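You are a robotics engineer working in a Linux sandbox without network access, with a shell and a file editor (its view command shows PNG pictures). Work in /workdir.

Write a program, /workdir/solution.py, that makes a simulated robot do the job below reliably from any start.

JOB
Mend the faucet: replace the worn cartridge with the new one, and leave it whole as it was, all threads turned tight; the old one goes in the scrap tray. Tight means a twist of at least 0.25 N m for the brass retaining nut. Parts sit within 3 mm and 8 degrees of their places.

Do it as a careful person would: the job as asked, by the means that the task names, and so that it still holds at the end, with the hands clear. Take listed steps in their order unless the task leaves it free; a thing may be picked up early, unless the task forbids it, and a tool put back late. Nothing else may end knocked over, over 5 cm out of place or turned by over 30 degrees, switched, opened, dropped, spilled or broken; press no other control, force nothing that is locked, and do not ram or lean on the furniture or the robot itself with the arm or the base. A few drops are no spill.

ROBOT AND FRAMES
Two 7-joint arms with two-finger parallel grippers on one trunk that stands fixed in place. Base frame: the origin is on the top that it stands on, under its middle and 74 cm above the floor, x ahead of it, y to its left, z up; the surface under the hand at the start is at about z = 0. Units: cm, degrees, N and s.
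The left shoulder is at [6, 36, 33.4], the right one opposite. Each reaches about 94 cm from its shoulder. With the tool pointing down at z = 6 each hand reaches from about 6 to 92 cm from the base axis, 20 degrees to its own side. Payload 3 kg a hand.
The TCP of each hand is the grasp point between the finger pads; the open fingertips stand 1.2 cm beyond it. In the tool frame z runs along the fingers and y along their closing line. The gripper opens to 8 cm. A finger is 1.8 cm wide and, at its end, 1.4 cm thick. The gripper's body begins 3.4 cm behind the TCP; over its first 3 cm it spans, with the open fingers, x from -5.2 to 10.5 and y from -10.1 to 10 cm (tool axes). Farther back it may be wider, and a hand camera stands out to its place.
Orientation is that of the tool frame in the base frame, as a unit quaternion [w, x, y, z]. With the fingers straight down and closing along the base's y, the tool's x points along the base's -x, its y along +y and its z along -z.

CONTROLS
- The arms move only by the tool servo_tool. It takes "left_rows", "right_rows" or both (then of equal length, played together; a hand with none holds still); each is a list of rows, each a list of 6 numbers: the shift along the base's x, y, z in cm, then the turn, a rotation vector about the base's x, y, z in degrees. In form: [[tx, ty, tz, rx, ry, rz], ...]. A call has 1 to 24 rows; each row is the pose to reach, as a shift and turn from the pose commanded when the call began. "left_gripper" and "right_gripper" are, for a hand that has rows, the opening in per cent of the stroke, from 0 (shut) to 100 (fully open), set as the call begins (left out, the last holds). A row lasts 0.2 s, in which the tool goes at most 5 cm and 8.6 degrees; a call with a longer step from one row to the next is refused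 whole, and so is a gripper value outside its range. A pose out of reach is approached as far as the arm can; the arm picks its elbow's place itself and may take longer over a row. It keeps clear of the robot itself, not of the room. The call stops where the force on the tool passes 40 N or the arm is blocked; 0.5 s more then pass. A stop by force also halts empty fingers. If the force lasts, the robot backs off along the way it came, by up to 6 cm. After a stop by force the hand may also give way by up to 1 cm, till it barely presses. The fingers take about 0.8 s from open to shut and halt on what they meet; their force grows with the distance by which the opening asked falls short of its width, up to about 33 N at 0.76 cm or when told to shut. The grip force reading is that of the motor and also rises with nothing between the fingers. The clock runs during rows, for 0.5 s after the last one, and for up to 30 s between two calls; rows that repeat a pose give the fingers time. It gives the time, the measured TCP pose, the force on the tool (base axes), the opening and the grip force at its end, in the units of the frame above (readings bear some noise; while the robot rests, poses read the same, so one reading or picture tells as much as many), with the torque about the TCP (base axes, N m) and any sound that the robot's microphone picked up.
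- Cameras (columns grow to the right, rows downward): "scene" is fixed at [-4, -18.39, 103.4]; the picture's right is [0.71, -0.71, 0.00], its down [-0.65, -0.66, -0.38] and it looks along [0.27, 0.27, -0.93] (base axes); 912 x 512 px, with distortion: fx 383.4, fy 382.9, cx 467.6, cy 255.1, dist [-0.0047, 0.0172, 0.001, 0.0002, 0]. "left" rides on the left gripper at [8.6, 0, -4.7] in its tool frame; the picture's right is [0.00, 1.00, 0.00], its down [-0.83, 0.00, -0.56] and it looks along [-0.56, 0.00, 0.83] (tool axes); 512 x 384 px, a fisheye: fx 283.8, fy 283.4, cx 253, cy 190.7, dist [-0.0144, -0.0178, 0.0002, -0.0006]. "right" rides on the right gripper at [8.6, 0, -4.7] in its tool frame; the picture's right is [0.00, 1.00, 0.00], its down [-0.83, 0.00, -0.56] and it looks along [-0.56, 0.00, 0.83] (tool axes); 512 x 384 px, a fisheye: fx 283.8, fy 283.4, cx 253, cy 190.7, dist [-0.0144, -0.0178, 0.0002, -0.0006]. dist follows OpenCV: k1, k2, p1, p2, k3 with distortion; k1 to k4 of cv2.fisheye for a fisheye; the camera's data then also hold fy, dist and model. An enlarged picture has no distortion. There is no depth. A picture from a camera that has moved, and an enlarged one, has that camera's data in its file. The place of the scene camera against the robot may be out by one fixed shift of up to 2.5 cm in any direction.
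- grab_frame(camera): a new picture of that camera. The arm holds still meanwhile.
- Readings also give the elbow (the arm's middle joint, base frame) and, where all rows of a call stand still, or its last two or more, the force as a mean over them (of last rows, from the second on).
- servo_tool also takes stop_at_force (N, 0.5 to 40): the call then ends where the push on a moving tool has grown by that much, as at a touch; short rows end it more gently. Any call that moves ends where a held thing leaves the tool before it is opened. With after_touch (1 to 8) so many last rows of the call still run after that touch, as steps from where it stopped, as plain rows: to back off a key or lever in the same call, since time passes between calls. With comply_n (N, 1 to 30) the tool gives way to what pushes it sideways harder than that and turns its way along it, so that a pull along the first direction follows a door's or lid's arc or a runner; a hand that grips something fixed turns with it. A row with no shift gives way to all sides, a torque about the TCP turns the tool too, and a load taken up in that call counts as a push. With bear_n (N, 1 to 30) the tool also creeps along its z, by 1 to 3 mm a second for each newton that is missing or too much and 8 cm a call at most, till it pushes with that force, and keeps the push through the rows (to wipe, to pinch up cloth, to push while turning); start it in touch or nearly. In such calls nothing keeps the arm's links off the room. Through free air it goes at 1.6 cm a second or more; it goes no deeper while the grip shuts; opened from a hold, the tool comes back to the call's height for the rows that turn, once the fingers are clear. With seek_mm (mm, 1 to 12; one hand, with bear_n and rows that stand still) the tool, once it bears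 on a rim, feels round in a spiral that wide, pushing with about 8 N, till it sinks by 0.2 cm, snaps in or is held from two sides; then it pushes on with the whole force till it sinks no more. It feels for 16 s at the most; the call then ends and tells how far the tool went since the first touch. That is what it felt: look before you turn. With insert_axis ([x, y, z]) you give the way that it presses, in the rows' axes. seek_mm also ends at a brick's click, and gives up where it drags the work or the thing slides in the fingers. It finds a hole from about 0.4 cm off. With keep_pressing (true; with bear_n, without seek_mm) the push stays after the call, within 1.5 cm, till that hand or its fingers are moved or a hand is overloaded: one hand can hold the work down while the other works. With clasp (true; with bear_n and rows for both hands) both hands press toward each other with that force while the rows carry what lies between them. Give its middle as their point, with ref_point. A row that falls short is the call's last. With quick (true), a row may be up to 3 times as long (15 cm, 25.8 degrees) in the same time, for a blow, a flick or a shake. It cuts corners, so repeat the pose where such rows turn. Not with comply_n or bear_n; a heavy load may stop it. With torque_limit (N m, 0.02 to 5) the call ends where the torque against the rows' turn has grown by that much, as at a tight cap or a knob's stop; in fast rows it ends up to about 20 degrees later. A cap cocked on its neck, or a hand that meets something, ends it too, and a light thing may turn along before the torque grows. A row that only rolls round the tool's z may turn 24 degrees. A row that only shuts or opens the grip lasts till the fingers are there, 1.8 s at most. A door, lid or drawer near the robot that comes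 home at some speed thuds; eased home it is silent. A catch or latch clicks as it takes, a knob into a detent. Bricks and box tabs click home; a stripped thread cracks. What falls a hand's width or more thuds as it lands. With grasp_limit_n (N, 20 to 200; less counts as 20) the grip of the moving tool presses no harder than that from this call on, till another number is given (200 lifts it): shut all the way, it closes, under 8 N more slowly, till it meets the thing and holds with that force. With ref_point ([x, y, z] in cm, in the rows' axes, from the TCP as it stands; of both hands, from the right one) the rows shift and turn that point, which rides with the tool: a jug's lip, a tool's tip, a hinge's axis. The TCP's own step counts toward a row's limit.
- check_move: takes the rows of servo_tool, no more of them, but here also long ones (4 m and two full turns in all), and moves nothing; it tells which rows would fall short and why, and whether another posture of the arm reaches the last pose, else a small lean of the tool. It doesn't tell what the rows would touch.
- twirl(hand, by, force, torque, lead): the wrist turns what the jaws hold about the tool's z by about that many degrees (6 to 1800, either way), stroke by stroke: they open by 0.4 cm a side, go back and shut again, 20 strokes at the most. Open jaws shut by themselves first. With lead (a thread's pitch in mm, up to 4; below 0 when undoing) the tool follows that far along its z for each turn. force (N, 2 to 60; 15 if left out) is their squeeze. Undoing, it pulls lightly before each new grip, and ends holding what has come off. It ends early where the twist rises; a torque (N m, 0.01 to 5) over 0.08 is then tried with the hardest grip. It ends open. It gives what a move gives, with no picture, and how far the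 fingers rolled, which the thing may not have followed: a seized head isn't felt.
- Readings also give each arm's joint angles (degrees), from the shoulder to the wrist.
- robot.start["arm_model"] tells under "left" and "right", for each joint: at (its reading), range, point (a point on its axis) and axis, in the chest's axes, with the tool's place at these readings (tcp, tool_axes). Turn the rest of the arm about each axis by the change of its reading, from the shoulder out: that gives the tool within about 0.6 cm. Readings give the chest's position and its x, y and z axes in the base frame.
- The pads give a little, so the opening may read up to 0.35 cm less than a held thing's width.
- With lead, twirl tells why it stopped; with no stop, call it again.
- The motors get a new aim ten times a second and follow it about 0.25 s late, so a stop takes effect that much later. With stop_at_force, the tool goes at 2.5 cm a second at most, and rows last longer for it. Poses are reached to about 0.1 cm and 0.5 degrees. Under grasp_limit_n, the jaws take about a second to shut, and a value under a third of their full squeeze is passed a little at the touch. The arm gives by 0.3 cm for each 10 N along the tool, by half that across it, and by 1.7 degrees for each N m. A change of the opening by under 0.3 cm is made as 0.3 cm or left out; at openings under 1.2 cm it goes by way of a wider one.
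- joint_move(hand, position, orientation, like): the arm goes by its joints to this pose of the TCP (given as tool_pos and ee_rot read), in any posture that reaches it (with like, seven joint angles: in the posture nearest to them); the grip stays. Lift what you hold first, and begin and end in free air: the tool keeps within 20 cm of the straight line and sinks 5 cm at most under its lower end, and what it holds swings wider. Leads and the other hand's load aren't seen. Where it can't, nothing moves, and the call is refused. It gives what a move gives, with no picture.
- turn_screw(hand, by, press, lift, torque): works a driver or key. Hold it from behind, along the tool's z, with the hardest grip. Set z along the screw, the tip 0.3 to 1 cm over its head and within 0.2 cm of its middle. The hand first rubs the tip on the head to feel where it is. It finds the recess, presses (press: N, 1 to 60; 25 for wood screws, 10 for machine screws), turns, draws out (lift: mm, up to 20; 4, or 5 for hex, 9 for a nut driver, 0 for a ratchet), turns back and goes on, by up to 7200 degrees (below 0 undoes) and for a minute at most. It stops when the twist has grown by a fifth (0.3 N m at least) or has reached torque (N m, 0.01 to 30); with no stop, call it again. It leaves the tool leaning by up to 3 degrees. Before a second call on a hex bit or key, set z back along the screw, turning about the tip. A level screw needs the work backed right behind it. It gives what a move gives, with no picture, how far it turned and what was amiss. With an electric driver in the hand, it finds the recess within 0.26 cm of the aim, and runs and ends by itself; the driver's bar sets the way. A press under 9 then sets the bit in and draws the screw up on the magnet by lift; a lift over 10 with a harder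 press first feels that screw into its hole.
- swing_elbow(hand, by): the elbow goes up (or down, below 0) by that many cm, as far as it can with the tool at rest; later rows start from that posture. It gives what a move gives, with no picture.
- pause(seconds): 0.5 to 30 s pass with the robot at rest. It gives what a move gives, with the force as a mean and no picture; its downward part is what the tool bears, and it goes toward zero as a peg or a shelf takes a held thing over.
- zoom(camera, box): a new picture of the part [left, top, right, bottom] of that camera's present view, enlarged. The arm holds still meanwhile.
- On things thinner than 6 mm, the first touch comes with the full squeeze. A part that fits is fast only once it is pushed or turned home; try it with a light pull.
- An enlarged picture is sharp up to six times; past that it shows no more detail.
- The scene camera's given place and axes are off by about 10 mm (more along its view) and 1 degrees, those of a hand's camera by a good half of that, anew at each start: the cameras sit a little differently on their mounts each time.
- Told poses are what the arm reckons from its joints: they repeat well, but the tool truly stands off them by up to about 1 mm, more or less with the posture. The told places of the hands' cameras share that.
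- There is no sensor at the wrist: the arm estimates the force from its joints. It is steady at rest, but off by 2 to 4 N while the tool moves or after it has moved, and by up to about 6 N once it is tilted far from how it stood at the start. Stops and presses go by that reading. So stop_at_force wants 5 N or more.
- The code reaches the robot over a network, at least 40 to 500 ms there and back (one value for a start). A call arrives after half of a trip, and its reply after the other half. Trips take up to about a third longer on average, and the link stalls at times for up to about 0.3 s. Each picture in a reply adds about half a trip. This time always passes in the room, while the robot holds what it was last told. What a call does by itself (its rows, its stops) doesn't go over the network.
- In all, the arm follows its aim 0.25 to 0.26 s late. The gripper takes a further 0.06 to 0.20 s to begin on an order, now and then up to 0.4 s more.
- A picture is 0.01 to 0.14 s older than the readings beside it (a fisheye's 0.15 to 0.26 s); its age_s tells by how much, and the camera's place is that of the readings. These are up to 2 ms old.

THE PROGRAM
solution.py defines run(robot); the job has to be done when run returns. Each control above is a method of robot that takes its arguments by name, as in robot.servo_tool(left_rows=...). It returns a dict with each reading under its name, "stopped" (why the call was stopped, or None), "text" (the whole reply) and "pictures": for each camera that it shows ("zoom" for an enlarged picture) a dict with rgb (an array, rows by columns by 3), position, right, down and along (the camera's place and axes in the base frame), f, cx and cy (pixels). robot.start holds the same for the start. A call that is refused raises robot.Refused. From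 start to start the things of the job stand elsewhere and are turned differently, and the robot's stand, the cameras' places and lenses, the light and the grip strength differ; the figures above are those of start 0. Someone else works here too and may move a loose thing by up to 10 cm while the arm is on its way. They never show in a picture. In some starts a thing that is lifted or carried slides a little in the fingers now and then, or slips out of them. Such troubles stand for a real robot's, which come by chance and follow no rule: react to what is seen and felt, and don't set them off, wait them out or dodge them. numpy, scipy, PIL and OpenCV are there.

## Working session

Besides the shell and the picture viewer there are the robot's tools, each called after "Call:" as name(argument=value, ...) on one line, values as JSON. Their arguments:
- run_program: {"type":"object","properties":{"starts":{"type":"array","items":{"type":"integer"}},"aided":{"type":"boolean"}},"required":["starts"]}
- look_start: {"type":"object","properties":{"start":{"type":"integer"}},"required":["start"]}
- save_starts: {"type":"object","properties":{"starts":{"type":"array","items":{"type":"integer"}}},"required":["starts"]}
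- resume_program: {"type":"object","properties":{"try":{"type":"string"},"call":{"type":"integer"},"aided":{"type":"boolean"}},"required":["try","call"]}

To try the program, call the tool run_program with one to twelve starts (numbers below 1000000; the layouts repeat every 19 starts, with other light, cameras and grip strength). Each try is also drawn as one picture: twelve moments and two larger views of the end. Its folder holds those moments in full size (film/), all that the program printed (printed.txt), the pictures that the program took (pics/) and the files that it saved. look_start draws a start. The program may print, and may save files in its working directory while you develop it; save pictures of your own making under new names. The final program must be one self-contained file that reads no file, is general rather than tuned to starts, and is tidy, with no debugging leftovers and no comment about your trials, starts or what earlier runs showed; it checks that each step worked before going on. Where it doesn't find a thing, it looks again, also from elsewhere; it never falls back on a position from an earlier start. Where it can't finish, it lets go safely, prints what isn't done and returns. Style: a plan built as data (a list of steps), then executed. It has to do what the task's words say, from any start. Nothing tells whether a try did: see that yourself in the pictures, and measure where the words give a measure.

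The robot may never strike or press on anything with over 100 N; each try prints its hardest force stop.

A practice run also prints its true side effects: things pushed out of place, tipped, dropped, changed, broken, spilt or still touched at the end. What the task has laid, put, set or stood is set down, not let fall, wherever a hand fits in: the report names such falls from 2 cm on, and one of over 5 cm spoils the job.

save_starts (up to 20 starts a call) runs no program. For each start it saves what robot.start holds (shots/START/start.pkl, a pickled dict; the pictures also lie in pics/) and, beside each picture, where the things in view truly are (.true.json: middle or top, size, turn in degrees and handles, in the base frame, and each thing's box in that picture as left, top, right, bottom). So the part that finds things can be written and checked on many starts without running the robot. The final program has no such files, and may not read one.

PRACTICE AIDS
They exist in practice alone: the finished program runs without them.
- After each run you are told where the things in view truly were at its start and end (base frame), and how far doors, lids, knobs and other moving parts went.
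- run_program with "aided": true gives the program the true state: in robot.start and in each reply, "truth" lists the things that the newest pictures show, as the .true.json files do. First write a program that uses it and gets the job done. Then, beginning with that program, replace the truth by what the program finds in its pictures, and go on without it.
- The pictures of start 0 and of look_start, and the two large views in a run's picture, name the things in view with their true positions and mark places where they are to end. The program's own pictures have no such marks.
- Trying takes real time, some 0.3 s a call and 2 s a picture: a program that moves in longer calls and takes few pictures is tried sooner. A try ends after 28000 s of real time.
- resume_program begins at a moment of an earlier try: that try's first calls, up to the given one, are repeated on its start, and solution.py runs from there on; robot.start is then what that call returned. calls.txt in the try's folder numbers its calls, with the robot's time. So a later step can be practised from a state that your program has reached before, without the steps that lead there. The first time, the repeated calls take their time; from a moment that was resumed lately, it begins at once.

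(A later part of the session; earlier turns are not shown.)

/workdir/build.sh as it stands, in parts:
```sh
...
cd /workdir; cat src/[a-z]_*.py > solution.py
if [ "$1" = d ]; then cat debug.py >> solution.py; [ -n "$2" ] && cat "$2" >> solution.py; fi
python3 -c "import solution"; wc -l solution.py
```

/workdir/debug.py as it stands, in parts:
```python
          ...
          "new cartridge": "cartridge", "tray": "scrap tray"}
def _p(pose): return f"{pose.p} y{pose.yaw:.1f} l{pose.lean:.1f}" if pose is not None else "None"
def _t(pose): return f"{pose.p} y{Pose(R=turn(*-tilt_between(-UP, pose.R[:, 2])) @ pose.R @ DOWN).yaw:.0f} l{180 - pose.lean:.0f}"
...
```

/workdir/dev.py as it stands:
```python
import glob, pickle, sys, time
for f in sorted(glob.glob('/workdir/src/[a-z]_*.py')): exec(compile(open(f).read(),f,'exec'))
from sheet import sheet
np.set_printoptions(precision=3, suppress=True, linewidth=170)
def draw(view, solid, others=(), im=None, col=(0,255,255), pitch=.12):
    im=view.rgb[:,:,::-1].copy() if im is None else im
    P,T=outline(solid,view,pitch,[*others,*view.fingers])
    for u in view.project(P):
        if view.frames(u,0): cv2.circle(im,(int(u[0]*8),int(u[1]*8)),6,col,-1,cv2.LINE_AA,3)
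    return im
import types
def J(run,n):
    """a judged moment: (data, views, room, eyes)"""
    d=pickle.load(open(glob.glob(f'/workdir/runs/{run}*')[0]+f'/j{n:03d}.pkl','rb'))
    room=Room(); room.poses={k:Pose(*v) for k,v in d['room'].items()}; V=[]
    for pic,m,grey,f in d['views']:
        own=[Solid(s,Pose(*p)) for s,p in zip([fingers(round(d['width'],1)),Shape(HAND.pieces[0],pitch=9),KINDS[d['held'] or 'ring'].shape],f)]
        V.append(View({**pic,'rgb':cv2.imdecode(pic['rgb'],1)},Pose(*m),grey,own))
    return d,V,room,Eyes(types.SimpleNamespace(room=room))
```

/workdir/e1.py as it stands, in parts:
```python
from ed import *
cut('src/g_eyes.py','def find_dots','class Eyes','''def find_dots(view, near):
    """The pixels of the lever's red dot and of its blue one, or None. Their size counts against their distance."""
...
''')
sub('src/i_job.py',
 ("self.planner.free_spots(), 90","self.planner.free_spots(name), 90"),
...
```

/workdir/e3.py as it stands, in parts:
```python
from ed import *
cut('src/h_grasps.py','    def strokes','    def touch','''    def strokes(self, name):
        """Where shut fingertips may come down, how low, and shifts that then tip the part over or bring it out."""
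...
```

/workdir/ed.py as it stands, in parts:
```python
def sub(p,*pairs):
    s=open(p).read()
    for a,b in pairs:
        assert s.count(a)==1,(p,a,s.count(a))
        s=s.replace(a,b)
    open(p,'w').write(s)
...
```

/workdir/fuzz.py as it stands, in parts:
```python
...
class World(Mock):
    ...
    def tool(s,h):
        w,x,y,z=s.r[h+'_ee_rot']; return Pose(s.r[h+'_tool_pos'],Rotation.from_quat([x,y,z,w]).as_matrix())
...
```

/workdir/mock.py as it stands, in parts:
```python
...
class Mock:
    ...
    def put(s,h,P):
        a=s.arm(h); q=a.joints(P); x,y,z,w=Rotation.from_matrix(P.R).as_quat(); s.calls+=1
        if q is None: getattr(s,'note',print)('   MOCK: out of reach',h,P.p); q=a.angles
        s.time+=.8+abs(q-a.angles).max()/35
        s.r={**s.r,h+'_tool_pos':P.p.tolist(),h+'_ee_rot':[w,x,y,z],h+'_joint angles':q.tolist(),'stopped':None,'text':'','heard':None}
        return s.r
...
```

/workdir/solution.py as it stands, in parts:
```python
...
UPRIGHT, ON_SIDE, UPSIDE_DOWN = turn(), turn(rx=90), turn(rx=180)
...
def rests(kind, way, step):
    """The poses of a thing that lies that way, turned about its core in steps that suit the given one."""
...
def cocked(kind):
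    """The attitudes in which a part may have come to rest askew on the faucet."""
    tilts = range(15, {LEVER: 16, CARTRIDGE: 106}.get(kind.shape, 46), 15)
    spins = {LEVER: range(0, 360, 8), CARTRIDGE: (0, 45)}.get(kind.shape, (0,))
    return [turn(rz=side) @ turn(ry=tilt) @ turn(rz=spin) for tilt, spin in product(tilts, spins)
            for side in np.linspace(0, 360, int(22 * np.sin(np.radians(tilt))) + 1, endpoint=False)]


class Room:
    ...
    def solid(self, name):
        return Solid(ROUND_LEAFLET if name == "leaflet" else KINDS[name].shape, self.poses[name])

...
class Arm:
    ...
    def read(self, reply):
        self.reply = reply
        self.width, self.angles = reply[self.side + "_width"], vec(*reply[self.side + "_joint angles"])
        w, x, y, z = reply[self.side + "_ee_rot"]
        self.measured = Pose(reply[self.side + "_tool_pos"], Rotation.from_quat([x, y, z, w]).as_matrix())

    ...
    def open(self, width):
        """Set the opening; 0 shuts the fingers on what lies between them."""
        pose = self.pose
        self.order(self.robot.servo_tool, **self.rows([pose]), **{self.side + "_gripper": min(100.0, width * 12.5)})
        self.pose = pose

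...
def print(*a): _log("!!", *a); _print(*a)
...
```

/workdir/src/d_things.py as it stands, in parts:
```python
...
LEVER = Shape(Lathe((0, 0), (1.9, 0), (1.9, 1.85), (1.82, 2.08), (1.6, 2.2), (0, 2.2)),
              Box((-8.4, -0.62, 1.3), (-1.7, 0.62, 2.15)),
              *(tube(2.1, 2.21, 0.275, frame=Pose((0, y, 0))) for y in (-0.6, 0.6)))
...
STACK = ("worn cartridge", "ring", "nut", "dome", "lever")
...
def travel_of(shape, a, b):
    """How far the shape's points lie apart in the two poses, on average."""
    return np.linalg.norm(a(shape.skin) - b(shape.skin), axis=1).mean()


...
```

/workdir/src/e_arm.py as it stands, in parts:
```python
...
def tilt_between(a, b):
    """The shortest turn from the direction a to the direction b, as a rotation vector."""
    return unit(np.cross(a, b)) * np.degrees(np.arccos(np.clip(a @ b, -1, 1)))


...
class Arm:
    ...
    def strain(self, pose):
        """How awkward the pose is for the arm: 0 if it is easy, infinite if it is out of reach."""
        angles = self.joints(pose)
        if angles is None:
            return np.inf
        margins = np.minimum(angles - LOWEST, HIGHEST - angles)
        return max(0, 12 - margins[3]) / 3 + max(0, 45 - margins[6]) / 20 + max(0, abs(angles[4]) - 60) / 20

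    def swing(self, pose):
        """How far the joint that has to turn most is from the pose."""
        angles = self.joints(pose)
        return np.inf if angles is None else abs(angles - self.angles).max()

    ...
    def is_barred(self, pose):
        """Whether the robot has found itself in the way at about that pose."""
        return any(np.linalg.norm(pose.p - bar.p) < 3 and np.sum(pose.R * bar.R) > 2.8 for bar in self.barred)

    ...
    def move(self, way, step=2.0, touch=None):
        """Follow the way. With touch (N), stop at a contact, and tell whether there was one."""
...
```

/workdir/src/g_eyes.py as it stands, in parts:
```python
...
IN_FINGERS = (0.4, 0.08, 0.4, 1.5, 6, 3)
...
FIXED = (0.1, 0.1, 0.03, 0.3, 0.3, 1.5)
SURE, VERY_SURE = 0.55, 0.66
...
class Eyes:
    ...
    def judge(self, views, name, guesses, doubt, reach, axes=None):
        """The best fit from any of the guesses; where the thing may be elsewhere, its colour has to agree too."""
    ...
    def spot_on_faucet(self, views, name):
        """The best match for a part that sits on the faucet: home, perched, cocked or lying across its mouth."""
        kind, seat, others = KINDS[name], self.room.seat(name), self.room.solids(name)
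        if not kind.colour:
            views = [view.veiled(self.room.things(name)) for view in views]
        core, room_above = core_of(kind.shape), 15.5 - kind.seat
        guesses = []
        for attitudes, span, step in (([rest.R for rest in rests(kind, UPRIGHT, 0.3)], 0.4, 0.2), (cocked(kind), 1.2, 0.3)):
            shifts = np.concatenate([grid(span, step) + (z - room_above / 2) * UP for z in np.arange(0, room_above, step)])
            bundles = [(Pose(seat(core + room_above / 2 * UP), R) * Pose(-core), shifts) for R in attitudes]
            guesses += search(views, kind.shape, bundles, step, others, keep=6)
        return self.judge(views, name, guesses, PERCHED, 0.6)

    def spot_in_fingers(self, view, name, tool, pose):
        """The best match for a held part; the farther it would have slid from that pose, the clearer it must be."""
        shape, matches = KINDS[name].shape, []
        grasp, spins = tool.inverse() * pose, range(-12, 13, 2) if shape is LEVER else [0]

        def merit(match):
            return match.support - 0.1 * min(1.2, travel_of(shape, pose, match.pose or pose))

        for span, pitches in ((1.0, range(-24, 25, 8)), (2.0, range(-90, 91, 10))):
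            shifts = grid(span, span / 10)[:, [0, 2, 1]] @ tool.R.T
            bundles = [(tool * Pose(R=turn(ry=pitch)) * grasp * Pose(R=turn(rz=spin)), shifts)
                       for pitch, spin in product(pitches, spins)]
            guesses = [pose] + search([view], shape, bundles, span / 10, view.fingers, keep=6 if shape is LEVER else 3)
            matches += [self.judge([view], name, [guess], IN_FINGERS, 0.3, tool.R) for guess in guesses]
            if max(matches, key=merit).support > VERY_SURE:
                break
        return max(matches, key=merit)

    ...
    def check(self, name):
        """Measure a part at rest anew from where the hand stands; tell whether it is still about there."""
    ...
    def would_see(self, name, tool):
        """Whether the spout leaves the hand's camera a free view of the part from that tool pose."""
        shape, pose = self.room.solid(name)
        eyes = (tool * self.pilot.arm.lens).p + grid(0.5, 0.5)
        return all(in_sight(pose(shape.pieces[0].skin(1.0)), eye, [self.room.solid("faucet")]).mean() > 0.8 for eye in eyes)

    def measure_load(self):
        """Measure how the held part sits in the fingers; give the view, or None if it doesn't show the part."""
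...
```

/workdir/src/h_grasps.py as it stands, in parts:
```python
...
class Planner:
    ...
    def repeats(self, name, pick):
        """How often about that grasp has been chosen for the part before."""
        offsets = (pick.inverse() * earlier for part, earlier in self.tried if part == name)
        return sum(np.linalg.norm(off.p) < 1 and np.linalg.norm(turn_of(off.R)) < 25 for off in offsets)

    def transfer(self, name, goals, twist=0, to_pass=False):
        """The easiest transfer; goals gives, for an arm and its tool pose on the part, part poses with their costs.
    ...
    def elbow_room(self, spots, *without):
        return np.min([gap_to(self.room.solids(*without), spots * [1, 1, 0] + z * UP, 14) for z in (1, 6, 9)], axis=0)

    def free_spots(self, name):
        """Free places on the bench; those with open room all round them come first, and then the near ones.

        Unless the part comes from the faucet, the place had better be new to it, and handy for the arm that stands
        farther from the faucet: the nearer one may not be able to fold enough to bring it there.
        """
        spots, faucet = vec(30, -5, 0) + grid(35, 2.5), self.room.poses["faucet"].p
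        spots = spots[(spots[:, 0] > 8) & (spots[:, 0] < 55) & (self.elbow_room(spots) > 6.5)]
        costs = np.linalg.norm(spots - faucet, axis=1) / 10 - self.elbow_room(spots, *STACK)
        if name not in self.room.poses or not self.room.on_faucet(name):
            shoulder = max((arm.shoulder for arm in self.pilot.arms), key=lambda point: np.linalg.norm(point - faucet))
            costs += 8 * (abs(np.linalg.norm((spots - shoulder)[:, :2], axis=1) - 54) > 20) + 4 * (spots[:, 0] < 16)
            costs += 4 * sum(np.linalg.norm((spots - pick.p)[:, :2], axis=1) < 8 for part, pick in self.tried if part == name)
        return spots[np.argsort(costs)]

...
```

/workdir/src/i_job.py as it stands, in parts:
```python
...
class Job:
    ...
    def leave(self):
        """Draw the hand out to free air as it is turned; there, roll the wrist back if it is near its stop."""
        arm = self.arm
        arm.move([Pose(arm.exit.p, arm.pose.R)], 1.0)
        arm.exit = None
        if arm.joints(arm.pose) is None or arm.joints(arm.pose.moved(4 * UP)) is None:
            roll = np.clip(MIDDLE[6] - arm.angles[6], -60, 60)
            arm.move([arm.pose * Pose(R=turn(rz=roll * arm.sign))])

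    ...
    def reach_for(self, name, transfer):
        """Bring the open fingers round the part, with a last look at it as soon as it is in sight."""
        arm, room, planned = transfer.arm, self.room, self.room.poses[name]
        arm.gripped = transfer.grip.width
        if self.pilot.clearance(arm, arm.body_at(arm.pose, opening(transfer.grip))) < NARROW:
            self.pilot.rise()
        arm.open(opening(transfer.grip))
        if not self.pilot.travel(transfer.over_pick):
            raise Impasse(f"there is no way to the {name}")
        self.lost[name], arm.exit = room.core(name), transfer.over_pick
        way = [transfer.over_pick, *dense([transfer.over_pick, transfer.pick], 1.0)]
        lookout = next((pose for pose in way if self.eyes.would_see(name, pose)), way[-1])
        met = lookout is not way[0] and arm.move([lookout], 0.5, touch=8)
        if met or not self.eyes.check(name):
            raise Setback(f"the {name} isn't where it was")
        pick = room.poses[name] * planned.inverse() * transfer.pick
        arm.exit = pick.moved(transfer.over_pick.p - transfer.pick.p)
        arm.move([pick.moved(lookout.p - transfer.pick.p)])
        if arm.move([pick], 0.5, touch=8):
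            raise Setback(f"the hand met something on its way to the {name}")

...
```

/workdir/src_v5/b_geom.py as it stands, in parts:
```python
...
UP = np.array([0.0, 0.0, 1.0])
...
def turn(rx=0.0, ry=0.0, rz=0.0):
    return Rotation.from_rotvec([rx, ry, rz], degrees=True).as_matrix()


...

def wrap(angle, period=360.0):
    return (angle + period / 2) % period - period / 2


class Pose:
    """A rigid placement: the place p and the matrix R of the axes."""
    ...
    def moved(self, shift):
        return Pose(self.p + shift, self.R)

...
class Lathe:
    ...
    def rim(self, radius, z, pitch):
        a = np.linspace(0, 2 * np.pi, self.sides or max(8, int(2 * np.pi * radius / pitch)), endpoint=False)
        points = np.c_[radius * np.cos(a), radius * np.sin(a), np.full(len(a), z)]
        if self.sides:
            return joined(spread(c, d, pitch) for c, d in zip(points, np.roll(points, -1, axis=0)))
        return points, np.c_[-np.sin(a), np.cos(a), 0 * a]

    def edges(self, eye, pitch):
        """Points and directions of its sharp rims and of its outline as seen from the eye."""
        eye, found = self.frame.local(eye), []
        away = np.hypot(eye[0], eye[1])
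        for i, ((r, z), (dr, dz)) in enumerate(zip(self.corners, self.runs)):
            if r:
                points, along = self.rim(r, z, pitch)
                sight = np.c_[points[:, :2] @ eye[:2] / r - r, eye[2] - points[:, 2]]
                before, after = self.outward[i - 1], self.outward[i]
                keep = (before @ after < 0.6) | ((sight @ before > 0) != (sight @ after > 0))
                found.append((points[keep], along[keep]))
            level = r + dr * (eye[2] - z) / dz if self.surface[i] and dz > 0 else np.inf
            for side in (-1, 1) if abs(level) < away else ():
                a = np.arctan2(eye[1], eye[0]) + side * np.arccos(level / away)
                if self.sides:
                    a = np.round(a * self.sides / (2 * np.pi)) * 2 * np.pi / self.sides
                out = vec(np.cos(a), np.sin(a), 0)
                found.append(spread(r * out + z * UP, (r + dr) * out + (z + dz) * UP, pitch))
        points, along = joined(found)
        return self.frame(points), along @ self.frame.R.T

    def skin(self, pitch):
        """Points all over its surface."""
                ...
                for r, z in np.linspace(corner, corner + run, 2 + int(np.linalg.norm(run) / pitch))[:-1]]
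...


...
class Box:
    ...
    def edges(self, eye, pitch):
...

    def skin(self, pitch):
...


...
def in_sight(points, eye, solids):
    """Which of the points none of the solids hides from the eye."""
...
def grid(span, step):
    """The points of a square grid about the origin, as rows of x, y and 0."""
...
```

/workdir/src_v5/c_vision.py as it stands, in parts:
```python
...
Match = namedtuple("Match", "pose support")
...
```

```bash
cd /workdir; pkill -f fuzz.py; cat m0.txt m1.txt | cut -c1-330; cat > e4.py <<'E'
from ed import *
sub('src/g_eyes.py',
('''        def merit(match):
            return match.support - 0.1''','''        if shape is LEVER and np.linalg.norm(grasp.p) > 4:
            match = self.judge([view], name, [pose], IN_FINGERS, 0.3, tool.R)
            if match.support > SURE and travel_of(shape, pose, match.pose) < 1:
                return Match(pose, match.support)

        def merit(match):
            return match.support - 0.1'''),
('''"""The best match for a held part; the farther it would have slid from that pose, the clearer it must be."""''',
 '''"""The best match for a held part; the farther it would have slid from that pose, the clearer it must be.

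        A lever that is held by its handle is seen end on, which tells little more than whether it has stayed put.
        """'''))
sub('src/h_grasps.py',
("- self.elbow_room(spots, *STACK)\n","- self.elbow_room(spots, *STACK) + 3 * (spots[:, 0] < 16)\n"),
(" > 20) + 4 * (spots[:, 0] < 16)\n"," > 20)\n"))
sub('src/i_job.py',
('''        """Draw the hand out to free air as it is turned; there, roll the wrist back if it is near its stop."""
        arm = self.arm
        arm.move([Pose(arm.exit.p, arm.pose.R)], 1.0)
        arm.exit = None
''','''        """Draw the hand out as it is turned; in free air, lean it as it came and roll the wrist off its stop."""
        arm = self.arm
        tilt = tilt_between(arm.pose.R[:, 2], arm.exit.R[:, 2])
        arm.move([Pose(arm.exit.p, arm.pose.R)], 1.0)
        if np.linalg.norm(tilt) > 5:
            arm.move([Pose(arm.exit.p, turn(*tilt) @ arm.pose.R)], touch=8)
        arm.exit = None
'''),
('''        """Bring the open fingers round the part, with a last look at it as soon as it is in sight."""
''','''        """Bring the open fingers round the part, with a last look at it as soon as it is in sight.

        If the spout hides it all the way, the place counts at which it has been found again from elsewhere.
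        """
'''),
('''        if met or not self.eyes.check(name):
''','''        vouched = self.planner.repeats(name, transfer.pick) > 1 and not self.eyes.would_see(name, lookout)
        if met or not (self.eyes.check(name) or vouched):
'''))
E
python3 e4.py; ./build.sh; export OMP_NUM_THREADS=1; timeout 200 python3 fuzz.py 300 > f0.txt & timeout 200 python3 fuzz.py 124 162 > f1.txt; wait; cat f0.txt f1.txt; cat fz/124.txt
```

```text
L 0 | lev L (48,-18)y180 | dom L (45,-28)y150 | nut L (30,-35)y165 | rin L (20,-20)y15 | wor 14s R (22,0)y90>(22,20)y90 | new L (8,-16)y-165/7>(22,0)y180/7 | rin L (22,0)y-60 | nut L (22,0)y-135 | nut L (22,0)y-45 | dom L (22,0)y-75 | lev L (22,0)y180 calls 230
L 1 | lev L (30,-35)y180 | dom L (40,-35)y165 | nut L (25,-28)y120 | rin 5s L (50,30)y-90 | wor 14s R (18,0)y90>(18,20)y90 | new L (18,-15)y-148/7>(18,0)y180/7 | rin L (18,0)y135 | nut L (17,0)y165/7 | nut L (18,0)y-45 | dom L (18,0)y180/7 | lev L (18,0)y180 calls 236
L 2 | lev L (40,-35)y180 | dom L (10,-18)y-135 | nut L (40,30)y-105 | rin L (20,-22)y15 | wor 12s R (22,-5)y90/7>(22,15)y90/7 | new R (12,-4)y14/22>(22,-5)y90/22 | rin L (22,-5)y135 | nut L (22,-5)y165/7 | nut L (22,-5)y-45 | dom L (22,-5)y135 | lev L (22,-5)y180/7 calls 233
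L 3 | lev L (30,-35)y180 | dom L (42,-30)y150 | nut L (25,-28)y-150 | rin L (35,20)y-150 | wor 10s R (22,0)y90>(22,20)y90 | new L (19,-14)y-19>(22,0)y0 | rin L (22,0)y-15/7 | nut L (22,0)y-105 | nut L (22,0)y-45 | dom L (22,0)y-75 | lev L (22,0)y180 calls 234
L 4 | lev L (48,-20)y180 | dom L (30,-35)y150 | nut L (42,-30)y165 | rin L (52,-28)y150 | wor 11s R (22,0)y90>(22,20)y90 | new L (21,-18)y-115/7>(22,-0)y0/7 | rin L (22,-0)y-15/7 | nut L (22,0)y-15 | nut L (22,0)y-45 | dom L (22,0)y-135 | lev L (22,0)y180 calls 228
L 5 | lev L (45,-25)y180 | dom L (30,-35)y150 | nut L (40,-32)y165 | rin L (52,-20)y120 | wor 12s R (22,0)y90>(22,20)y90 | new L (14,-18)y-100>(22,0)y-90 | rin L (22,0)y-75 | nut L (22,0)y-75 | nut L (22,0)y-45 | dom L (22,0)y-135 | lev L (22,0)y180 calls 230
L 6 | lev R (38,-22)y180 | dom R (48,-25)y165 | nut R (40,-32)y45 | rin R (50,-35)y75 | wor 12s R (22,10)y180/15>(22,30)y180/15 | new L (13,-17)y4/22>(22,10)y-90/22 | rin R (22,10)y15 | nut R (22,10)y15/7 | nut R (22,10)y-165 | dom R (22,10)y90 | lev R (22,10)y180 calls 236
L 7 | lev L (30,-35)y180 | dom L (40,-35)y150 | nut L (25,-28)y-150 | rin L (40,30)y-120 | wor 12s R (22,0)y90>(22,20)y90 | new L (15,-17)y175>(22,0)y180 | rin 7s L (22,-0)y-150/7 | nut L (22,0)y165 | nut L (22,0)y-45 | dom L (22,-0)y-120/7 | lev L (22,0)y180 calls 234
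L 8 | lev R (48,-10)y180 | dom R (38,-22)y180 | nut R (48,-20)y45 | rin R (45,-30)y45 | wor 14s R (22,10)y90/15>(24,30)y45/15 | new L (13,-18)y-150/30>(22,10)y180/30 | rin R (22,10)y15 | nut R (22,10)y15 | nut R (22,10)y-165 | dom R (22,10)y135/7 | lev R (22,10)y180 calls 233
L 9 | lev L (48,-18)y180 | dom L (45,-28)y150 | nut L (30,-35)y165 | rin 5s L (35,-28)y150 | wor 12s R (22,0)y90>(22,20)y90 | new L (15,-16)y-133>(22,0)y-0 | rin L (22,0)y0 | nut L (22,0)y-15 | nut L (22,0)y-45 | dom L (22,0)y-75 | lev L (22,0)y180 calls 232
L 10 | lev L (30,-38)y180 | dom L (40,30)y-165 | nut L (12,-18)y-150 | rin L (50,30)y-105 | wor 14s R (22,0)y90>(22,20)y90 | new 6s Ln (25,-21)y22/7>(22,-0)y150/7 | rin L (22,0)y180 | nut L (22,0)y165 | nut L (22,0)y-45 | dom L (22,0)y15/7 | lev L (22,0)y180 calls 237
L 11 | lev L (45,-15)y180 | dom L (45,-25)y150 | nut L (30,-35)y165 | rin L (40,-35)y150 | wor 12s R (22,0)y90>(22,20)y90 | new R (12,-3)y38/15>(22,0)y180/15 | rin R (22,-0)y60/7 | nut L (22,0)y-135 | nut L (22,0)y-45 | dom L (22,0)y0 | lev L (22,0)y180 calls 232
L 12 | lev L (48,-28)y180 | dom L (40,-20)y150 | nut L (40,-35)y165 | rin L (35,0)y165 | wor 9s L (22,-10)y180/22>(22,10)y180/22 | new L (13,-12)y134/7>(22,-10)y-90/7 | rin L (22,-10)y-90 | nut L (22,-10)y-75/7 | nut L (22,-10)y-45 | dom L (22,-10)y-60 | lev L (22,-10)y180 calls 227
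L 13 | lev R (38,-25)y180 | dom R (48,-28)y165 | nut R (40,-35)y45 | rin R (50,-38)y60 | wor 10s R (18,5)y90>(18,24)y135 | new L (11,-11)y-44/15>(18,5)y-90/15 | rin R (18,5)y15 | nut R (17,5)y15/7 | nut R (18,5)y-165 | dom R (18,5)y75 | lev R (18,5)y180 calls 236
L 14 | lev R (42,-12)y180 | dom R (40,-22)y165 | nut R (50,-18)y45 | rin R (40,-32)y60 | wor 10s R (18,5)y90>(18,24)y135 | new R (28,4)y46>(18,5)y180 | rin R (18,5)y105/7 | nut R (18,5)y15 | nut R (18,5)y-165 | dom R (18,5)y90 | lev R (18,5)y180 calls 233
L 15 | lev R (48,-15)y180 | dom R (38,-22)y165 | nut R (48,-25)y45 | rin R (40,-32)y60 | wor 13s R (22,10)y90/15>(24,30)y45/15 | new L (26,-7)y-149/22>(22,10)y-90/22 | rin R (22,10)y0/7 | nut R (22,10)y15 | nut R (22,10)y-165 | dom R (22,10)y135/7 | lev R (22,10)y180 calls 234
L 16 | lev R (40,-20)y180 | dom R (38,-30)y165 | nut R (50,-20)y45 | rin R (48,-30)y60 | wor 10s R (18,5)y90>(18,24)y135 | new L (12,-23)y-82/15>(18,5)y90/15 | rin R (18,5)y15 | nut R (18,5)y15 | nut R (18,5)y-165 | dom R (18,5)y120/7 | lev R (18,5)y180 calls 233
L 17 | lev L (38,28)y-135 | dom L (48,30)y-165 | nut L (38,12)y165 | rin L (38,-35)y180 | wor 11s L (22,-10)y-90/15>(22,10)y-90/15 | new L (34,-5)y-161>(22,-10)y-0 | rin L (22,-10)y-105 | nut L (22,-10)y-45 | nut L (22,-10)y-45 | dom L (22,-10)y-15 | lev L (22,-10)y180/7 calls 228
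L 18 | lev L (30,-30)y180 | dom L (40,-28)y150 | nut R (50,-30)y45 | rin R (40,-38)y60 | wor 10s R (22,5)y90>(22,24)y135 | new L (12,-12)y164/15>(22,5)y180/15 | rin R (22,5)y30/7 | nut R (22,5)y15 | nut R (22,5)y-165 | dom R (22,5)y90 | lev L (22,5)y180 calls 236
1940 solution.py
ok   300 L15 38s 280 SLIDE dome -4 [0.3 0.  0.2]; DROP nut [14.8  9.3  1.2] lean 0; JAM worn cartridge 1.3 
ok   124 L10 43s 267 SLIDE nut -15 [0.3 0.  0.4]; SLIDE new cartridge 2 [-0.4  0.  -0. ]; DROP ring [ 40.6 -35.4   0.5] lean 0 
ok   162 L10 40s 242 SLIDE lever 5 [-0.3  0.  -0.1]; SLIDE nut -16 [0.3 0.  0.3]; SLIDE worn cartridge -24 [ 0.4  0.  -0.3] 
plan lever 2s L w3.8 (22,0)y180>(30,-38)y180
plan dome 2s L w6.0 (22,0)y-165>(40,30)y-165
plan nut 2s L w5.15 (22,0)y165>(50,30)y-105
SLIDE nut -15 [0.3 0.  0.4]
plan ring 3s L w3.6 (22,0)y-120>(40,-35)y-165
plan worn cartridge 9s R w1.0 (22,0)y180>(22,20)y180
plan new cartridge 4s L w2.3 (25,-21)y7/7>(22,0)y135/7
SLIDE new cartridge 2 [-0.4  0.  -0. ]
plan ring 2s L w3.6 (40,-35)y-166>(22,0)y-120
DROP ring [ 40.6 -35.4   0.5] lean 0
!! put on the ring: the ring slipped
plan ring 2s R w3.6 (41,-35)y-45>(22,0)y90
plan nut 1s L w5.15 (50,30)y-135>(22,0)y165
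plan nut 0s L w5.15 (22,0)y-45>(22,0)y-45
plan dome 2s L w6.0 (40,30)y-135>(22,0)y-135
plan lever 1s L w3.8 (30,-37)y-180>(22,0)y180
```

```bash
cd /workdir; (OMP_NUM_THREADS=1 python3 mock.py 2 > m2.txt 2>&1 &); grep -n '.\{121,\}' src/*.py; python3 - <<'E'
import re,ast,collections
s=open('solution.py').read(); t=ast.parse(s)
names=collections.Counter(re.findall(r'[A-Za-z_]\w*',s))
defs=set()
for n in ast.walk(t):
    if isinstance(n,(ast.FunctionDef,ast.ClassDef)): defs.add(n.name)
    if isinstance(n,ast.Name) and isinstance(n.ctx,ast.Store): defs.add(n.id)
    if isinstance(n,ast.Attribute) and isinstance(n.ctx,ast.Store): defs.add(n.attr)
    if isinstance(n,ast.alias): defs.add(n.asname or n.name)
    if isinstance(n,ast.arg): defs.add(n.arg)
print([d for d in defs if names[d]<2])
for f in ast.walk(t):
    if isinstance(f,ast.FunctionDef):
        st={n.id for n in ast.walk(f) if isinstance(n,ast.Name) and isinstance(n.ctx,ast.Store)}|{a.arg for a in f.args.args}
        ld={n.id for n in ast.walk(f) if isinstance(n,ast.Name) and isinstance(n.ctx,ast.Load)}
        u=st-ld-{'_','self'}
        if u: print(f.name,u)
E
```

```text
src/b_geom.py:132:        rims = [self.rim(max(r, 0.01), z, pitch)[0] for corner, run in zip(self.corners[self.surface], self.runs[self.surface])
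src/e_arm.py:95:        """A picture, once the arm has settled; with a point, an enlarged one of what lies within the radius about it."""
src/f_routes.py:54:            if frames is None or any(arm.is_barred(tool) for _, _, tool in frames if np.linalg.norm(tool.p - start.p) > 6):
src/f_routes.py:61:            up, over = (pose.moved((height - pose.p[2]) * UP) if height > pose.p[2] + 0.5 else pose for pose in (start, goal))
src/f_routes.py:147:            choices.append((arm.strain(pose) + arm.swing(pose) / 120 + further / 3 + 3 * (arm is not self.arm) + 6 * alike, arm, pose))
src/g_eyes.py:90:        for attitudes, span, step in (([rest.R for rest in rests(kind, UPRIGHT, 0.3)], 0.4, 0.2), (cocked(kind), 1.2, 0.3)):
src/g_eyes.py:91:            shifts = np.concatenate([grid(span, step) + (z - room_above / 2) * UP for z in np.arange(0, room_above, step)])
src/g_eyes.py:146:            if level.support > max(SURE, match.support - 0.2) or level.pose and travel_of(kind.shape, pose, level.pose) < 0.5:
src/g_eyes.py:208:        return all(in_sight(pose(shape.pieces[0].skin(1.0)), eye, [self.room.solid("faucet")]).mean() > 0.8 for eye in eyes)
src/h_grasps.py:143:            costs += 4 * sum(np.linalg.norm((spots - pick.p)[:, :2], axis=1) < 8 for part, pick in self.tried if part == name)
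src/i_job.py:247:            self.room.poses[name] = Pose(self.room.poses[name].p * [1, 1, 0] + goal.p * UP, turn(rz=self.room.poses[name].yaw))
src/i_job.py:270:            guide, support = self.eyes.judge([self.measure_load()], kind.guide, [self.room.poses[kind.guide]], FIXED, 0.25)
['__call__', 'wrap', '__mul__']
edges {'eye'}
```

```bash
cd /workdir; cat > e5.py <<'E'
from ed import *
sub('src/b_geom.py',
('''        rims = [self.rim(max(r, 0.01), z, pitch)[0] for corner, run in zip(self.corners[self.surface], self.runs[self.surface])
''','''        rims = [self.rim(max(r, 0.01), z, pitch)[0]
                for corner, run in zip(self.corners[self.surface], self.runs[self.surface])
'''),
('''def wrap(angle, period=360.0):
    return (angle + period / 2) % period - period / 2


''',''),
('''    def edges(self, eye, pitch):
        found = []
''','''    def edges(self, _, pitch):
        found = []
'''))
sub('debug.py',('def _p(pose):','def wrap(a, p=360.0): return (a + p / 2) % p - p / 2\ndef _p(pose):'))
sub('src/e_arm.py',
('''with a point, an enlarged one of what lies within the radius about it."""''','''with a point, an enlarged one of the radius about it."""'''))
sub('src/f_routes.py',
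('''            if frames is None or any(arm.is_barred(tool) for _, _, tool in frames if np.linalg.norm(tool.p - start.p) > 6):
''','''            if frames is None or any(arm.is_barred(tool) and np.linalg.norm(tool.p - start.p) > 6
                                     for _, _, tool in frames):
'''),
('''            up, over = (pose.moved((height - pose.p[2]) * UP) if height > pose.p[2] + 0.5 else pose for pose in (start, goal))
''','''            up, over = (pose.moved((height - pose.p[2]) * UP) if height > pose.p[2] + 0.5 else pose
                        for pose in (start, goal))
'''),
('''            choices.append((arm.strain(pose) + arm.swing(pose) / 120 + further / 3 + 3 * (arm is not self.arm) + 6 * alike, arm, pose))
''','''            cost = arm.strain(pose) + arm.swing(pose) / 120 + further / 3 + 3 * (arm is not self.arm) + 6 * alike
            choices.append((cost, arm, pose))
'''))
sub('src/g_eyes.py',
('''        guesses = []
        for attitudes, span, step in (([rest.R for rest in rests(kind, UPRIGHT, 0.3)], 0.4, 0.2), (cocked(kind), 1.2, 0.3)):
            shifts = np.concatenate([grid(span, step) + (z - room_above / 2) * UP for z in np.arange(0, room_above, step)])
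''','''        guesses, upright = [], [rest.R for rest in rests(kind, UPRIGHT, 0.3)]
        for attitudes, span, step in ((upright, 0.4, 0.2), (cocked(kind), 1.2, 0.3)):
            heights = np.arange(0, room_above, step) - room_above / 2
            shifts = np.concatenate([grid(span, step) + z * UP for z in heights])
'''),
('''            if level.support > max(SURE, match.support - 0.2) or level.pose and travel_of(kind.shape, pose, level.pose) < 0.5:
''','''            alike = level.pose and travel_of(kind.shape, pose, level.pose) < 0.5
            if alike or level.support > max(SURE, match.support - 0.2):
'''),
('''        eyes = (tool * self.pilot.arm.lens).p + grid(0.5, 0.5)
        return all(in_sight(pose(shape.pieces[0].skin(1.0)), eye, [self.room.solid("faucet")]).mean() > 0.8 for eye in eyes)
''','''        points, eyes = pose(shape.pieces[0].skin(1.0)), (tool * self.pilot.arm.lens).p + grid(0.5, 0.5)
        return all(in_sight(points, eye, [self.room.solid("faucet")]).mean() > 0.8 for eye in eyes)
'''))
sub('src/h_grasps.py',
('''            costs += 4 * sum(np.linalg.norm((spots - pick.p)[:, :2], axis=1) < 8 for part, pick in self.tried if part == name)
''','''            costs += 4 * sum(np.linalg.norm((spots - pick.p)[:, :2], axis=1) < 8
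                             for part, pick in self.tried if part == name)
'''))
sub('src/i_job.py',
('''            self.room.poses[name] = Pose(self.room.poses[name].p * [1, 1, 0] + goal.p * UP, turn(rz=self.room.poses[name].yaw))
''','''            pose = self.room.poses[name]
            self.room.poses[name] = Pose(pose.p * [1, 1, 0] + goal.p * UP, turn(rz=pose.yaw))
'''),
('''            guide, support = self.eyes.judge([self.measure_load()], kind.guide, [self.room.poses[kind.guide]], FIXED, 0.25)
''','''            view = self.measure_load()
            guide, support = self.eyes.judge([view], kind.guide, [self.room.poses[kind.guide]], FIXED, 0.25)
'''))
E
python3 e5.py; ./build.sh; grep -n '.\{121,\}' solution.py; grep -n "wrap(" solution.py; sleep 20; cat m2.txt; OMP_NUM_THREADS=1 python3 mock.py 17; ./build.sh d; rm -rf src_v6; cp -r src src_v6
```

```text
1945 solution.py
L 17 | lev L (38,28)y-135 | dom L (48,30)y-165 | nut L (38,12)y165 | rin L (38,-35)y180 | wor 9s L (22,-10)y-90/15>(22,10)y-90/15 | new L (34,-5)y-161>(22,-10)y-0 | rin L (22,-10)y-105 | nut L (22,-10)y-45 | nut L (22,-10)y-45 | dom L (22,-10)y-15 | lev L (22,-10)y180 calls 229
2031 solution.py
```

```bash
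cd /workdir; sleep 5; cat m2.txt; pgrep -fa mock; python3 -c "
for s in (135,143,134,136,148,151,138,141,145,147,150,131): print(s,s%19,end=' | ')"
```

```text
L 2 | lev L (40,-35)y180 | dom L (20,-22)y0 | nut L (10,-18)y-150 | rin L (38,30)y-120 | wor 10s R (22,-5)y90/7>(22,15)y90/7 | new R (12,-4)y14/22>(22,-5)y90/22 | rin R (22,-5)y75 | nut L (22,-5)y165 | nut L (22,-5)y-45 | dom L (22,-5)y135 | lev L (22,-5)y180 calls 236
135 2 | 143 10 | 134 1 | 136 3 | 148 15 | 151 18 | 138 5 | 141 8 | 145 12 | 147 14 | 150 17 | 131 17 | 
```

Call:
run_program(starts=[135,143,134,136,148,151,138,141,145,147,150,133])

```text
start 135: the program ran to its end; ended at 868 s after 469 calls; force stops 1, the hardest at 40 N; side effects: none; picture: runs/048_start135/film.png
truly, at the start (base frame, cm): cartridge middle [11.5, -4.5, 3.4], turned -166.0 degrees; faucet lever middle [19.2, -5.0, 14.8], turned -90.0 degrees; trim dome middle [22.5, -5.0, 11.9], turned -90.0 degrees; scrap tray top [22.5, 15.0, 0.4], turned -90.0 degrees; leaflet middle [49.7, -0.4, 13.3], turned -93.0 degrees
truly, at the end (base frame, cm): cartridge middle [22.2, -5.0, 11.9], turned -92.0 degrees; faucet lever middle [19.1, -4.9, 14.8], turned -92.0 degrees; trim dome middle [22.5, -5.0, 11.9], turned -91.0 degrees; worn cartridge middle [22.3, 14.9, 3.8], turned -93.0 degrees; scrap tray top [22.5, 15.0, 0.4], turned -90.0 degrees
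tighten the nut: the nut didn't come tight: the force on the tool passed its limit at 40 N (the readings are from after the stop); the commanded pose is now the measured one
The faucet is mended.

start 143: the program ran to its end; ended at 853 s after 489 calls; force stops 0; side effects: none; picture: runs/048_start143/film.png
truly, at the start (base frame, cm): cartridge middle [24.8, -20.9, 3.4], turned 142.0 degrees; faucet lever middle [19.2, 0.0, 14.8], turned -90.0 degrees; trim dome middle [22.5, 0.0, 11.9], turned -90.0 degrees; scrap tray top [22.5, 20.0, 0.4], turned -90.0 degrees; leaflet middle [46.6, -3.0, 13.3], turned -85.0 degrees
truly, at the end (base frame, cm): cartridge middle [22.3, 0.0, 11.9], turned -90.0 degrees; faucet lever middle [19.2, 0.0, 14.8], turned -90.0 degrees; trim dome middle [22.5, 0.0, 11.9], turned -93.0 degrees; worn cartridge middle [22.5, 20.2, 3.8], turned -90.0 degrees; scrap tray top [22.5, 20.0, 0.4], turned -90.0 degrees
The faucet is mended.

start 134: the program ran to its end; ended at 946 s after 479 calls; force stops 1, the hardest at 40 N; side effects: none; picture: runs/048_start134/film.png
truly, at the start (base frame, cm): cartridge middle [18.3, -14.8, 3.4], turned -58.0 degrees; faucet lever middle [14.2, 0.0, 14.8], turned -90.0 degrees; trim dome middle [17.5, 0.0, 11.9], turned -90.0 degrees; scrap tray top [17.5, 20.0, 0.4], turned -90.0 degrees; leaflet middle [44.9, 1.7, 13.3], turned -100.0 degrees
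truly, at the end (base frame, cm): cartridge middle [17.3, 0.0, 11.9], turned -88.0 degrees; faucet lever middle [14.2, 0.0, 14.8], turned -88.0 degrees; trim dome middle [17.5, 0.0, 11.9], turned -86.0 degrees; worn cartridge middle [17.5, 20.1, 3.8], turned -135.0 degrees; scrap tray top [17.5, 20.0, 0.4], turned -90.0 degrees
put in the new cartridge: the new cartridge isn't where it was
The faucet is mended.

start 136: the program ran to its end; ended at 847 s after 446 calls; force stops 0; side effects: none; picture: runs/048_start136/film.png
truly, at the start (base frame, cm): cartridge middle [18.7, -14.3, 3.4], turned -109.0 degrees; faucet lever middle [19.2, 0.0, 14.8], turned -90.0 degrees; trim dome middle [22.5, 0.0, 11.9], turned -90.0 degrees; scrap tray top [22.5, 20.0, 0.4], turned -90.0 degrees; leaflet middle [50.2, 6.5, 13.3], turned -102.0 degrees
truly, at the end (base frame, cm): cartridge middle [22.2, 0.0, 11.9], turned -90.0 degrees; faucet lever middle [19.1, 0.0, 14.8], turned -90.0 degrees; trim dome middle [22.5, 0.0, 11.9], turned -90.0 degrees; worn cartridge middle [22.5, 20.1, 3.8], turned -91.0 degrees; scrap tray top [22.5, 20.0, 0.4], turned -90.0 degrees
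The faucet is mended.

start 148: the program ran to its end; ended at 882 s after 525 calls; force stops 0; side effects: none; picture: runs/048_start148/film.png
truly, at the start (base frame, cm): cartridge middle [25.5, -7.3, 3.4], turned -149.0 degrees; faucet lever middle [19.2, 10.0, 14.8], turned -90.0 degrees; trim dome middle [22.5, 10.0, 11.9], turned -90.0 degrees; scrap tray top [22.5, 30.0, 0.4], turned -90.0 degrees; leaflet middle [50.4, 21.8, 13.3], turned -82.0 degrees; scrap tray middle [22.5, 30.0, 1.5], turned -90.0 degrees
truly, at the end (base frame, cm): cartridge middle [22.3, 10.1, 11.9], turned -89.0 degrees; faucet lever middle [19.2, 10.0, 14.8], turned -89.0 degrees; trim dome middle [22.5, 10.0, 11.9], turned -87.0 degrees; worn cartridge middle [24.3, 30.3, 3.8], turned 134.0 degrees; scrap tray top [22.5, 30.0, 0.4], turned -90.0 degrees
take off the dome: the dome slipped
snap on the dome: the dome slipped
put on the lever: the lever slipped
The faucet is mended.

start 151: the program ran to its end; ended at 816 s after 473 calls; force stops 1, the hardest at 40 N; side effects: none; picture: runs/048_start151/film.png
truly, at the start (base frame, cm): cartridge middle [11.7, -11.9, 3.4], turned -106.0 degrees; faucet lever middle [19.2, 5.0, 14.8], turned -90.0 degrees; trim dome middle [22.5, 5.0, 11.9], turned -90.0 degrees; scrap tray top [22.5, 25.0, 0.4], turned -90.0 degrees; leaflet middle [51.1, 7.2, 13.3], turned -103.0 degrees; scrap tray middle [22.5, 25.0, 1.5], turned -90.0 degrees
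truly, at the end (base frame, cm): cartridge middle [22.3, 5.1, 11.9], turned -87.0 degrees; faucet lever middle [19.1, 4.9, 14.8], turned -87.0 degrees; trim dome middle [22.5, 5.0, 11.9], turned -89.0 degrees; worn cartridge middle [22.5, 23.8, 3.8], turned -91.0 degrees; scrap tray top [22.5, 25.0, 0.4], turned -90.0 degrees
tighten the nut: the nut didn't come tight: the force on the tool passed its limit at 40 N (the readings are from after the stop); the commanded pose is now the measured one
The faucet is mended.

start 138: the program ran to its end; ended at 866 s after 448 calls; force stops 0; side effects: none; picture: runs/048_start138/film.png
truly, at the start (base frame, cm): cartridge middle [14.3, -17.8, 3.4], turned -100.0 degrees; faucet lever middle [19.2, 0.0, 14.8], turned -90.0 degrees; trim dome middle [22.5, 0.0, 11.9], turned -90.0 degrees; scrap tray top [22.5, 20.0, 0.4], turned -90.0 degrees; leaflet middle [51.3, 12.8, 13.3], turned -81.0 degrees; scrap tray middle [22.5, 20.0, 1.5], turned -90.0 degrees
truly, at the end (base frame, cm): cartridge middle [22.2, 0.0, 11.9], turned -87.0 degrees; faucet lever middle [19.1, -0.1, 14.8], turned -87.0 degrees; trim dome middle [22.5, 0.0, 11.9], turned -89.0 degrees; worn cartridge middle [22.6, 20.1, 3.8], turned -90.0 degrees; scrap tray top [22.5, 20.0, 0.4], turned -90.0 degrees
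The faucet is mended.

start 141: the program ran to its end; ended at 823 s after 470 calls; force stops 0; side effects: none; picture: runs/048_start141/film.png
truly, at the start (base frame, cm): cartridge middle [13.1, -18.1, 3.4], turned -60.0 degrees; faucet lever middle [19.2, 10.0, 14.8], turned -90.0 degrees; trim dome middle [22.5, 10.0, 11.9], turned -90.0 degrees; scrap tray top [22.5, 30.0, 0.4], turned -90.0 degrees; leaflet middle [48.6, 29.0, 13.3], turned -77.0 degrees
truly, at the end (base frame, cm): cartridge middle [22.4, 10.0, 11.9], turned -90.0 degrees; faucet lever middle [19.3, 10.0, 14.8], turned -90.0 degrees; trim dome middle [22.5, 10.0, 11.9], turned -91.0 degrees; worn cartridge middle [24.2, 30.4, 3.8], turned 135.0 degrees; scrap tray top [22.5, 30.0, 0.4], turned -90.0 degrees
put in the new cartridge: the new cartridge isn't where it was
The faucet is mended.

start 145: the program ran to its end; ended at 899 s after 499 calls; force stops 0; side effects: none; picture: runs/048_start145/film.png
truly, at the start (base frame, cm): cartridge middle [12.7, -12.0, 3.4], turned 134.0 degrees; faucet lever middle [19.2, -10.0, 14.8], turned -90.0 degrees; trim dome middle [22.5, -10.0, 11.9], turned -90.0 degrees; scrap tray top [22.5, 10.0, 0.4], turned -90.0 degrees; leaflet middle [55.4, 9.6, 13.3], turned -97.0 degrees
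truly, at the end (base frame, cm): cartridge middle [22.3, -10.0, 11.9], turned -88.0 degrees; faucet lever middle [19.2, -10.1, 14.8], turned -88.0 degrees; trim dome middle [22.5, -10.0, 11.9], turned -86.0 degrees; worn cartridge middle [22.3, 10.0, 3.8], turned -92.0 degrees; scrap tray top [22.5, 10.0, 0.4], turned -90.0 degrees
take off the dome: the dome doesn't come to stand where it should
put on the ring: the ring isn't where it was
put on the nut: the hand met something on its way to the nut
The faucet is mended.

start 147: the program ran to its end; ended at 1223 s after 737 calls; force stops 0; side effects: none; picture: runs/048_start147/film.png
truly, at the start (base frame, cm): cartridge middle [28.2, 4.3, 3.4], turned 136.0 degrees; faucet lever middle [14.2, 5.0, 14.8], turned -90.0 degrees; trim dome middle [17.5, 5.0, 11.9], turned -90.0 degrees; scrap tray top [17.5, 25.0, 0.4], turned -90.0 degrees; leaflet middle [48.0, 24.8, 13.3], turned -98.0 degrees; scrap tray middle [17.5, 25.0, 1.5], turned -90.0 degrees
truly, at the end (base frame, cm): cartridge middle [17.3, 5.1, 11.9], turned -90.0 degrees; faucet lever middle [14.2, 5.1, 14.8], turned -90.0 degrees; trim dome middle [17.5, 5.0, 11.9], turned -91.0 degrees; worn cartridge middle [18.0, 23.4, 3.8], turned 137.0 degrees; scrap tray top [17.5, 25.0, 0.4], turned -90.0 degrees
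put the worn cartridge in the tray: the right arm fell short: out of reach
put the worn cartridge in the tray: the right arm fell short: out of reach
put the worn cartridge in the tray: the right arm fell short: out of reach
put the worn cartridge in the tray: the right arm fell short: out of reach
put the worn cartridge in the tray: the right arm fell short: out of reach
put the worn cartridge in the tray: the right arm fell short: out of reach
put the worn cartridge in the tray: the right arm fell short: out of reach
The faucet is mended.

start 150: the program ran to its end; ended at 965 s after 479 calls; force stops 0; side effects: none; picture: runs/048_start150/film.png
truly, at the start (base frame, cm): cartridge middle [33.9, -5.3, 3.4], turned 109.0 degrees; faucet lever middle [19.2, -10.0, 14.8], turned -90.0 degrees; trim dome middle [22.5, -10.0, 11.9], turned -90.0 degrees; scrap tray top [22.5, 10.0, 0.4], turned -90.0 degrees; leaflet middle [54.0, -6.3, 13.3], turned -106.0 degrees; scrap tray middle [22.5, 10.0, 1.5], turned -90.0 degrees
truly, at the end (base frame, cm): cartridge middle [22.2, -10.0, 11.9], turned -90.0 degrees; faucet lever middle [19.1, -10.1, 14.8], turned -90.0 degrees; trim dome middle [22.5, -10.0, 11.9], turned -89.0 degrees; worn cartridge middle [22.4, 10.0, 3.8], turned -91.0 degrees; scrap tray top [22.5, 10.0, 0.4], turned -90.0 degrees
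take off the dome: the dome slipped
The faucet is mended.

start 133: the program ran to its end; ended at 785 s after 453 calls; force stops 0; side effects: none; picture: runs/048_start133/film.png
truly, at the start (base frame, cm): cartridge middle [8.4, -16.1, 3.4], turned -75.0 degrees; faucet lever middle [19.2, 0.0, 14.8], turned -90.0 degrees; trim dome middle [22.5, 0.0, 11.9], turned -90.0 degrees; scrap tray top [22.5, 20.0, 0.4], turned -90.0 degrees; leaflet middle [52.1, 20.3, 13.3], turned -85.0 degrees
truly, at the end (base frame, cm): cartridge middle [22.2, 0.0, 11.9], turned -91.0 degrees; faucet lever middle [19.1, 0.1, 14.8], turned -91.0 degrees; trim dome middle [22.5, 0.0, 11.9], turned -98.0 degrees; worn cartridge middle [22.6, 20.2, 3.8], turned -92.0 degrees; scrap tray top [22.5, 20.0, 0.4], turned -90.0 degrees
The faucet is mended.
```

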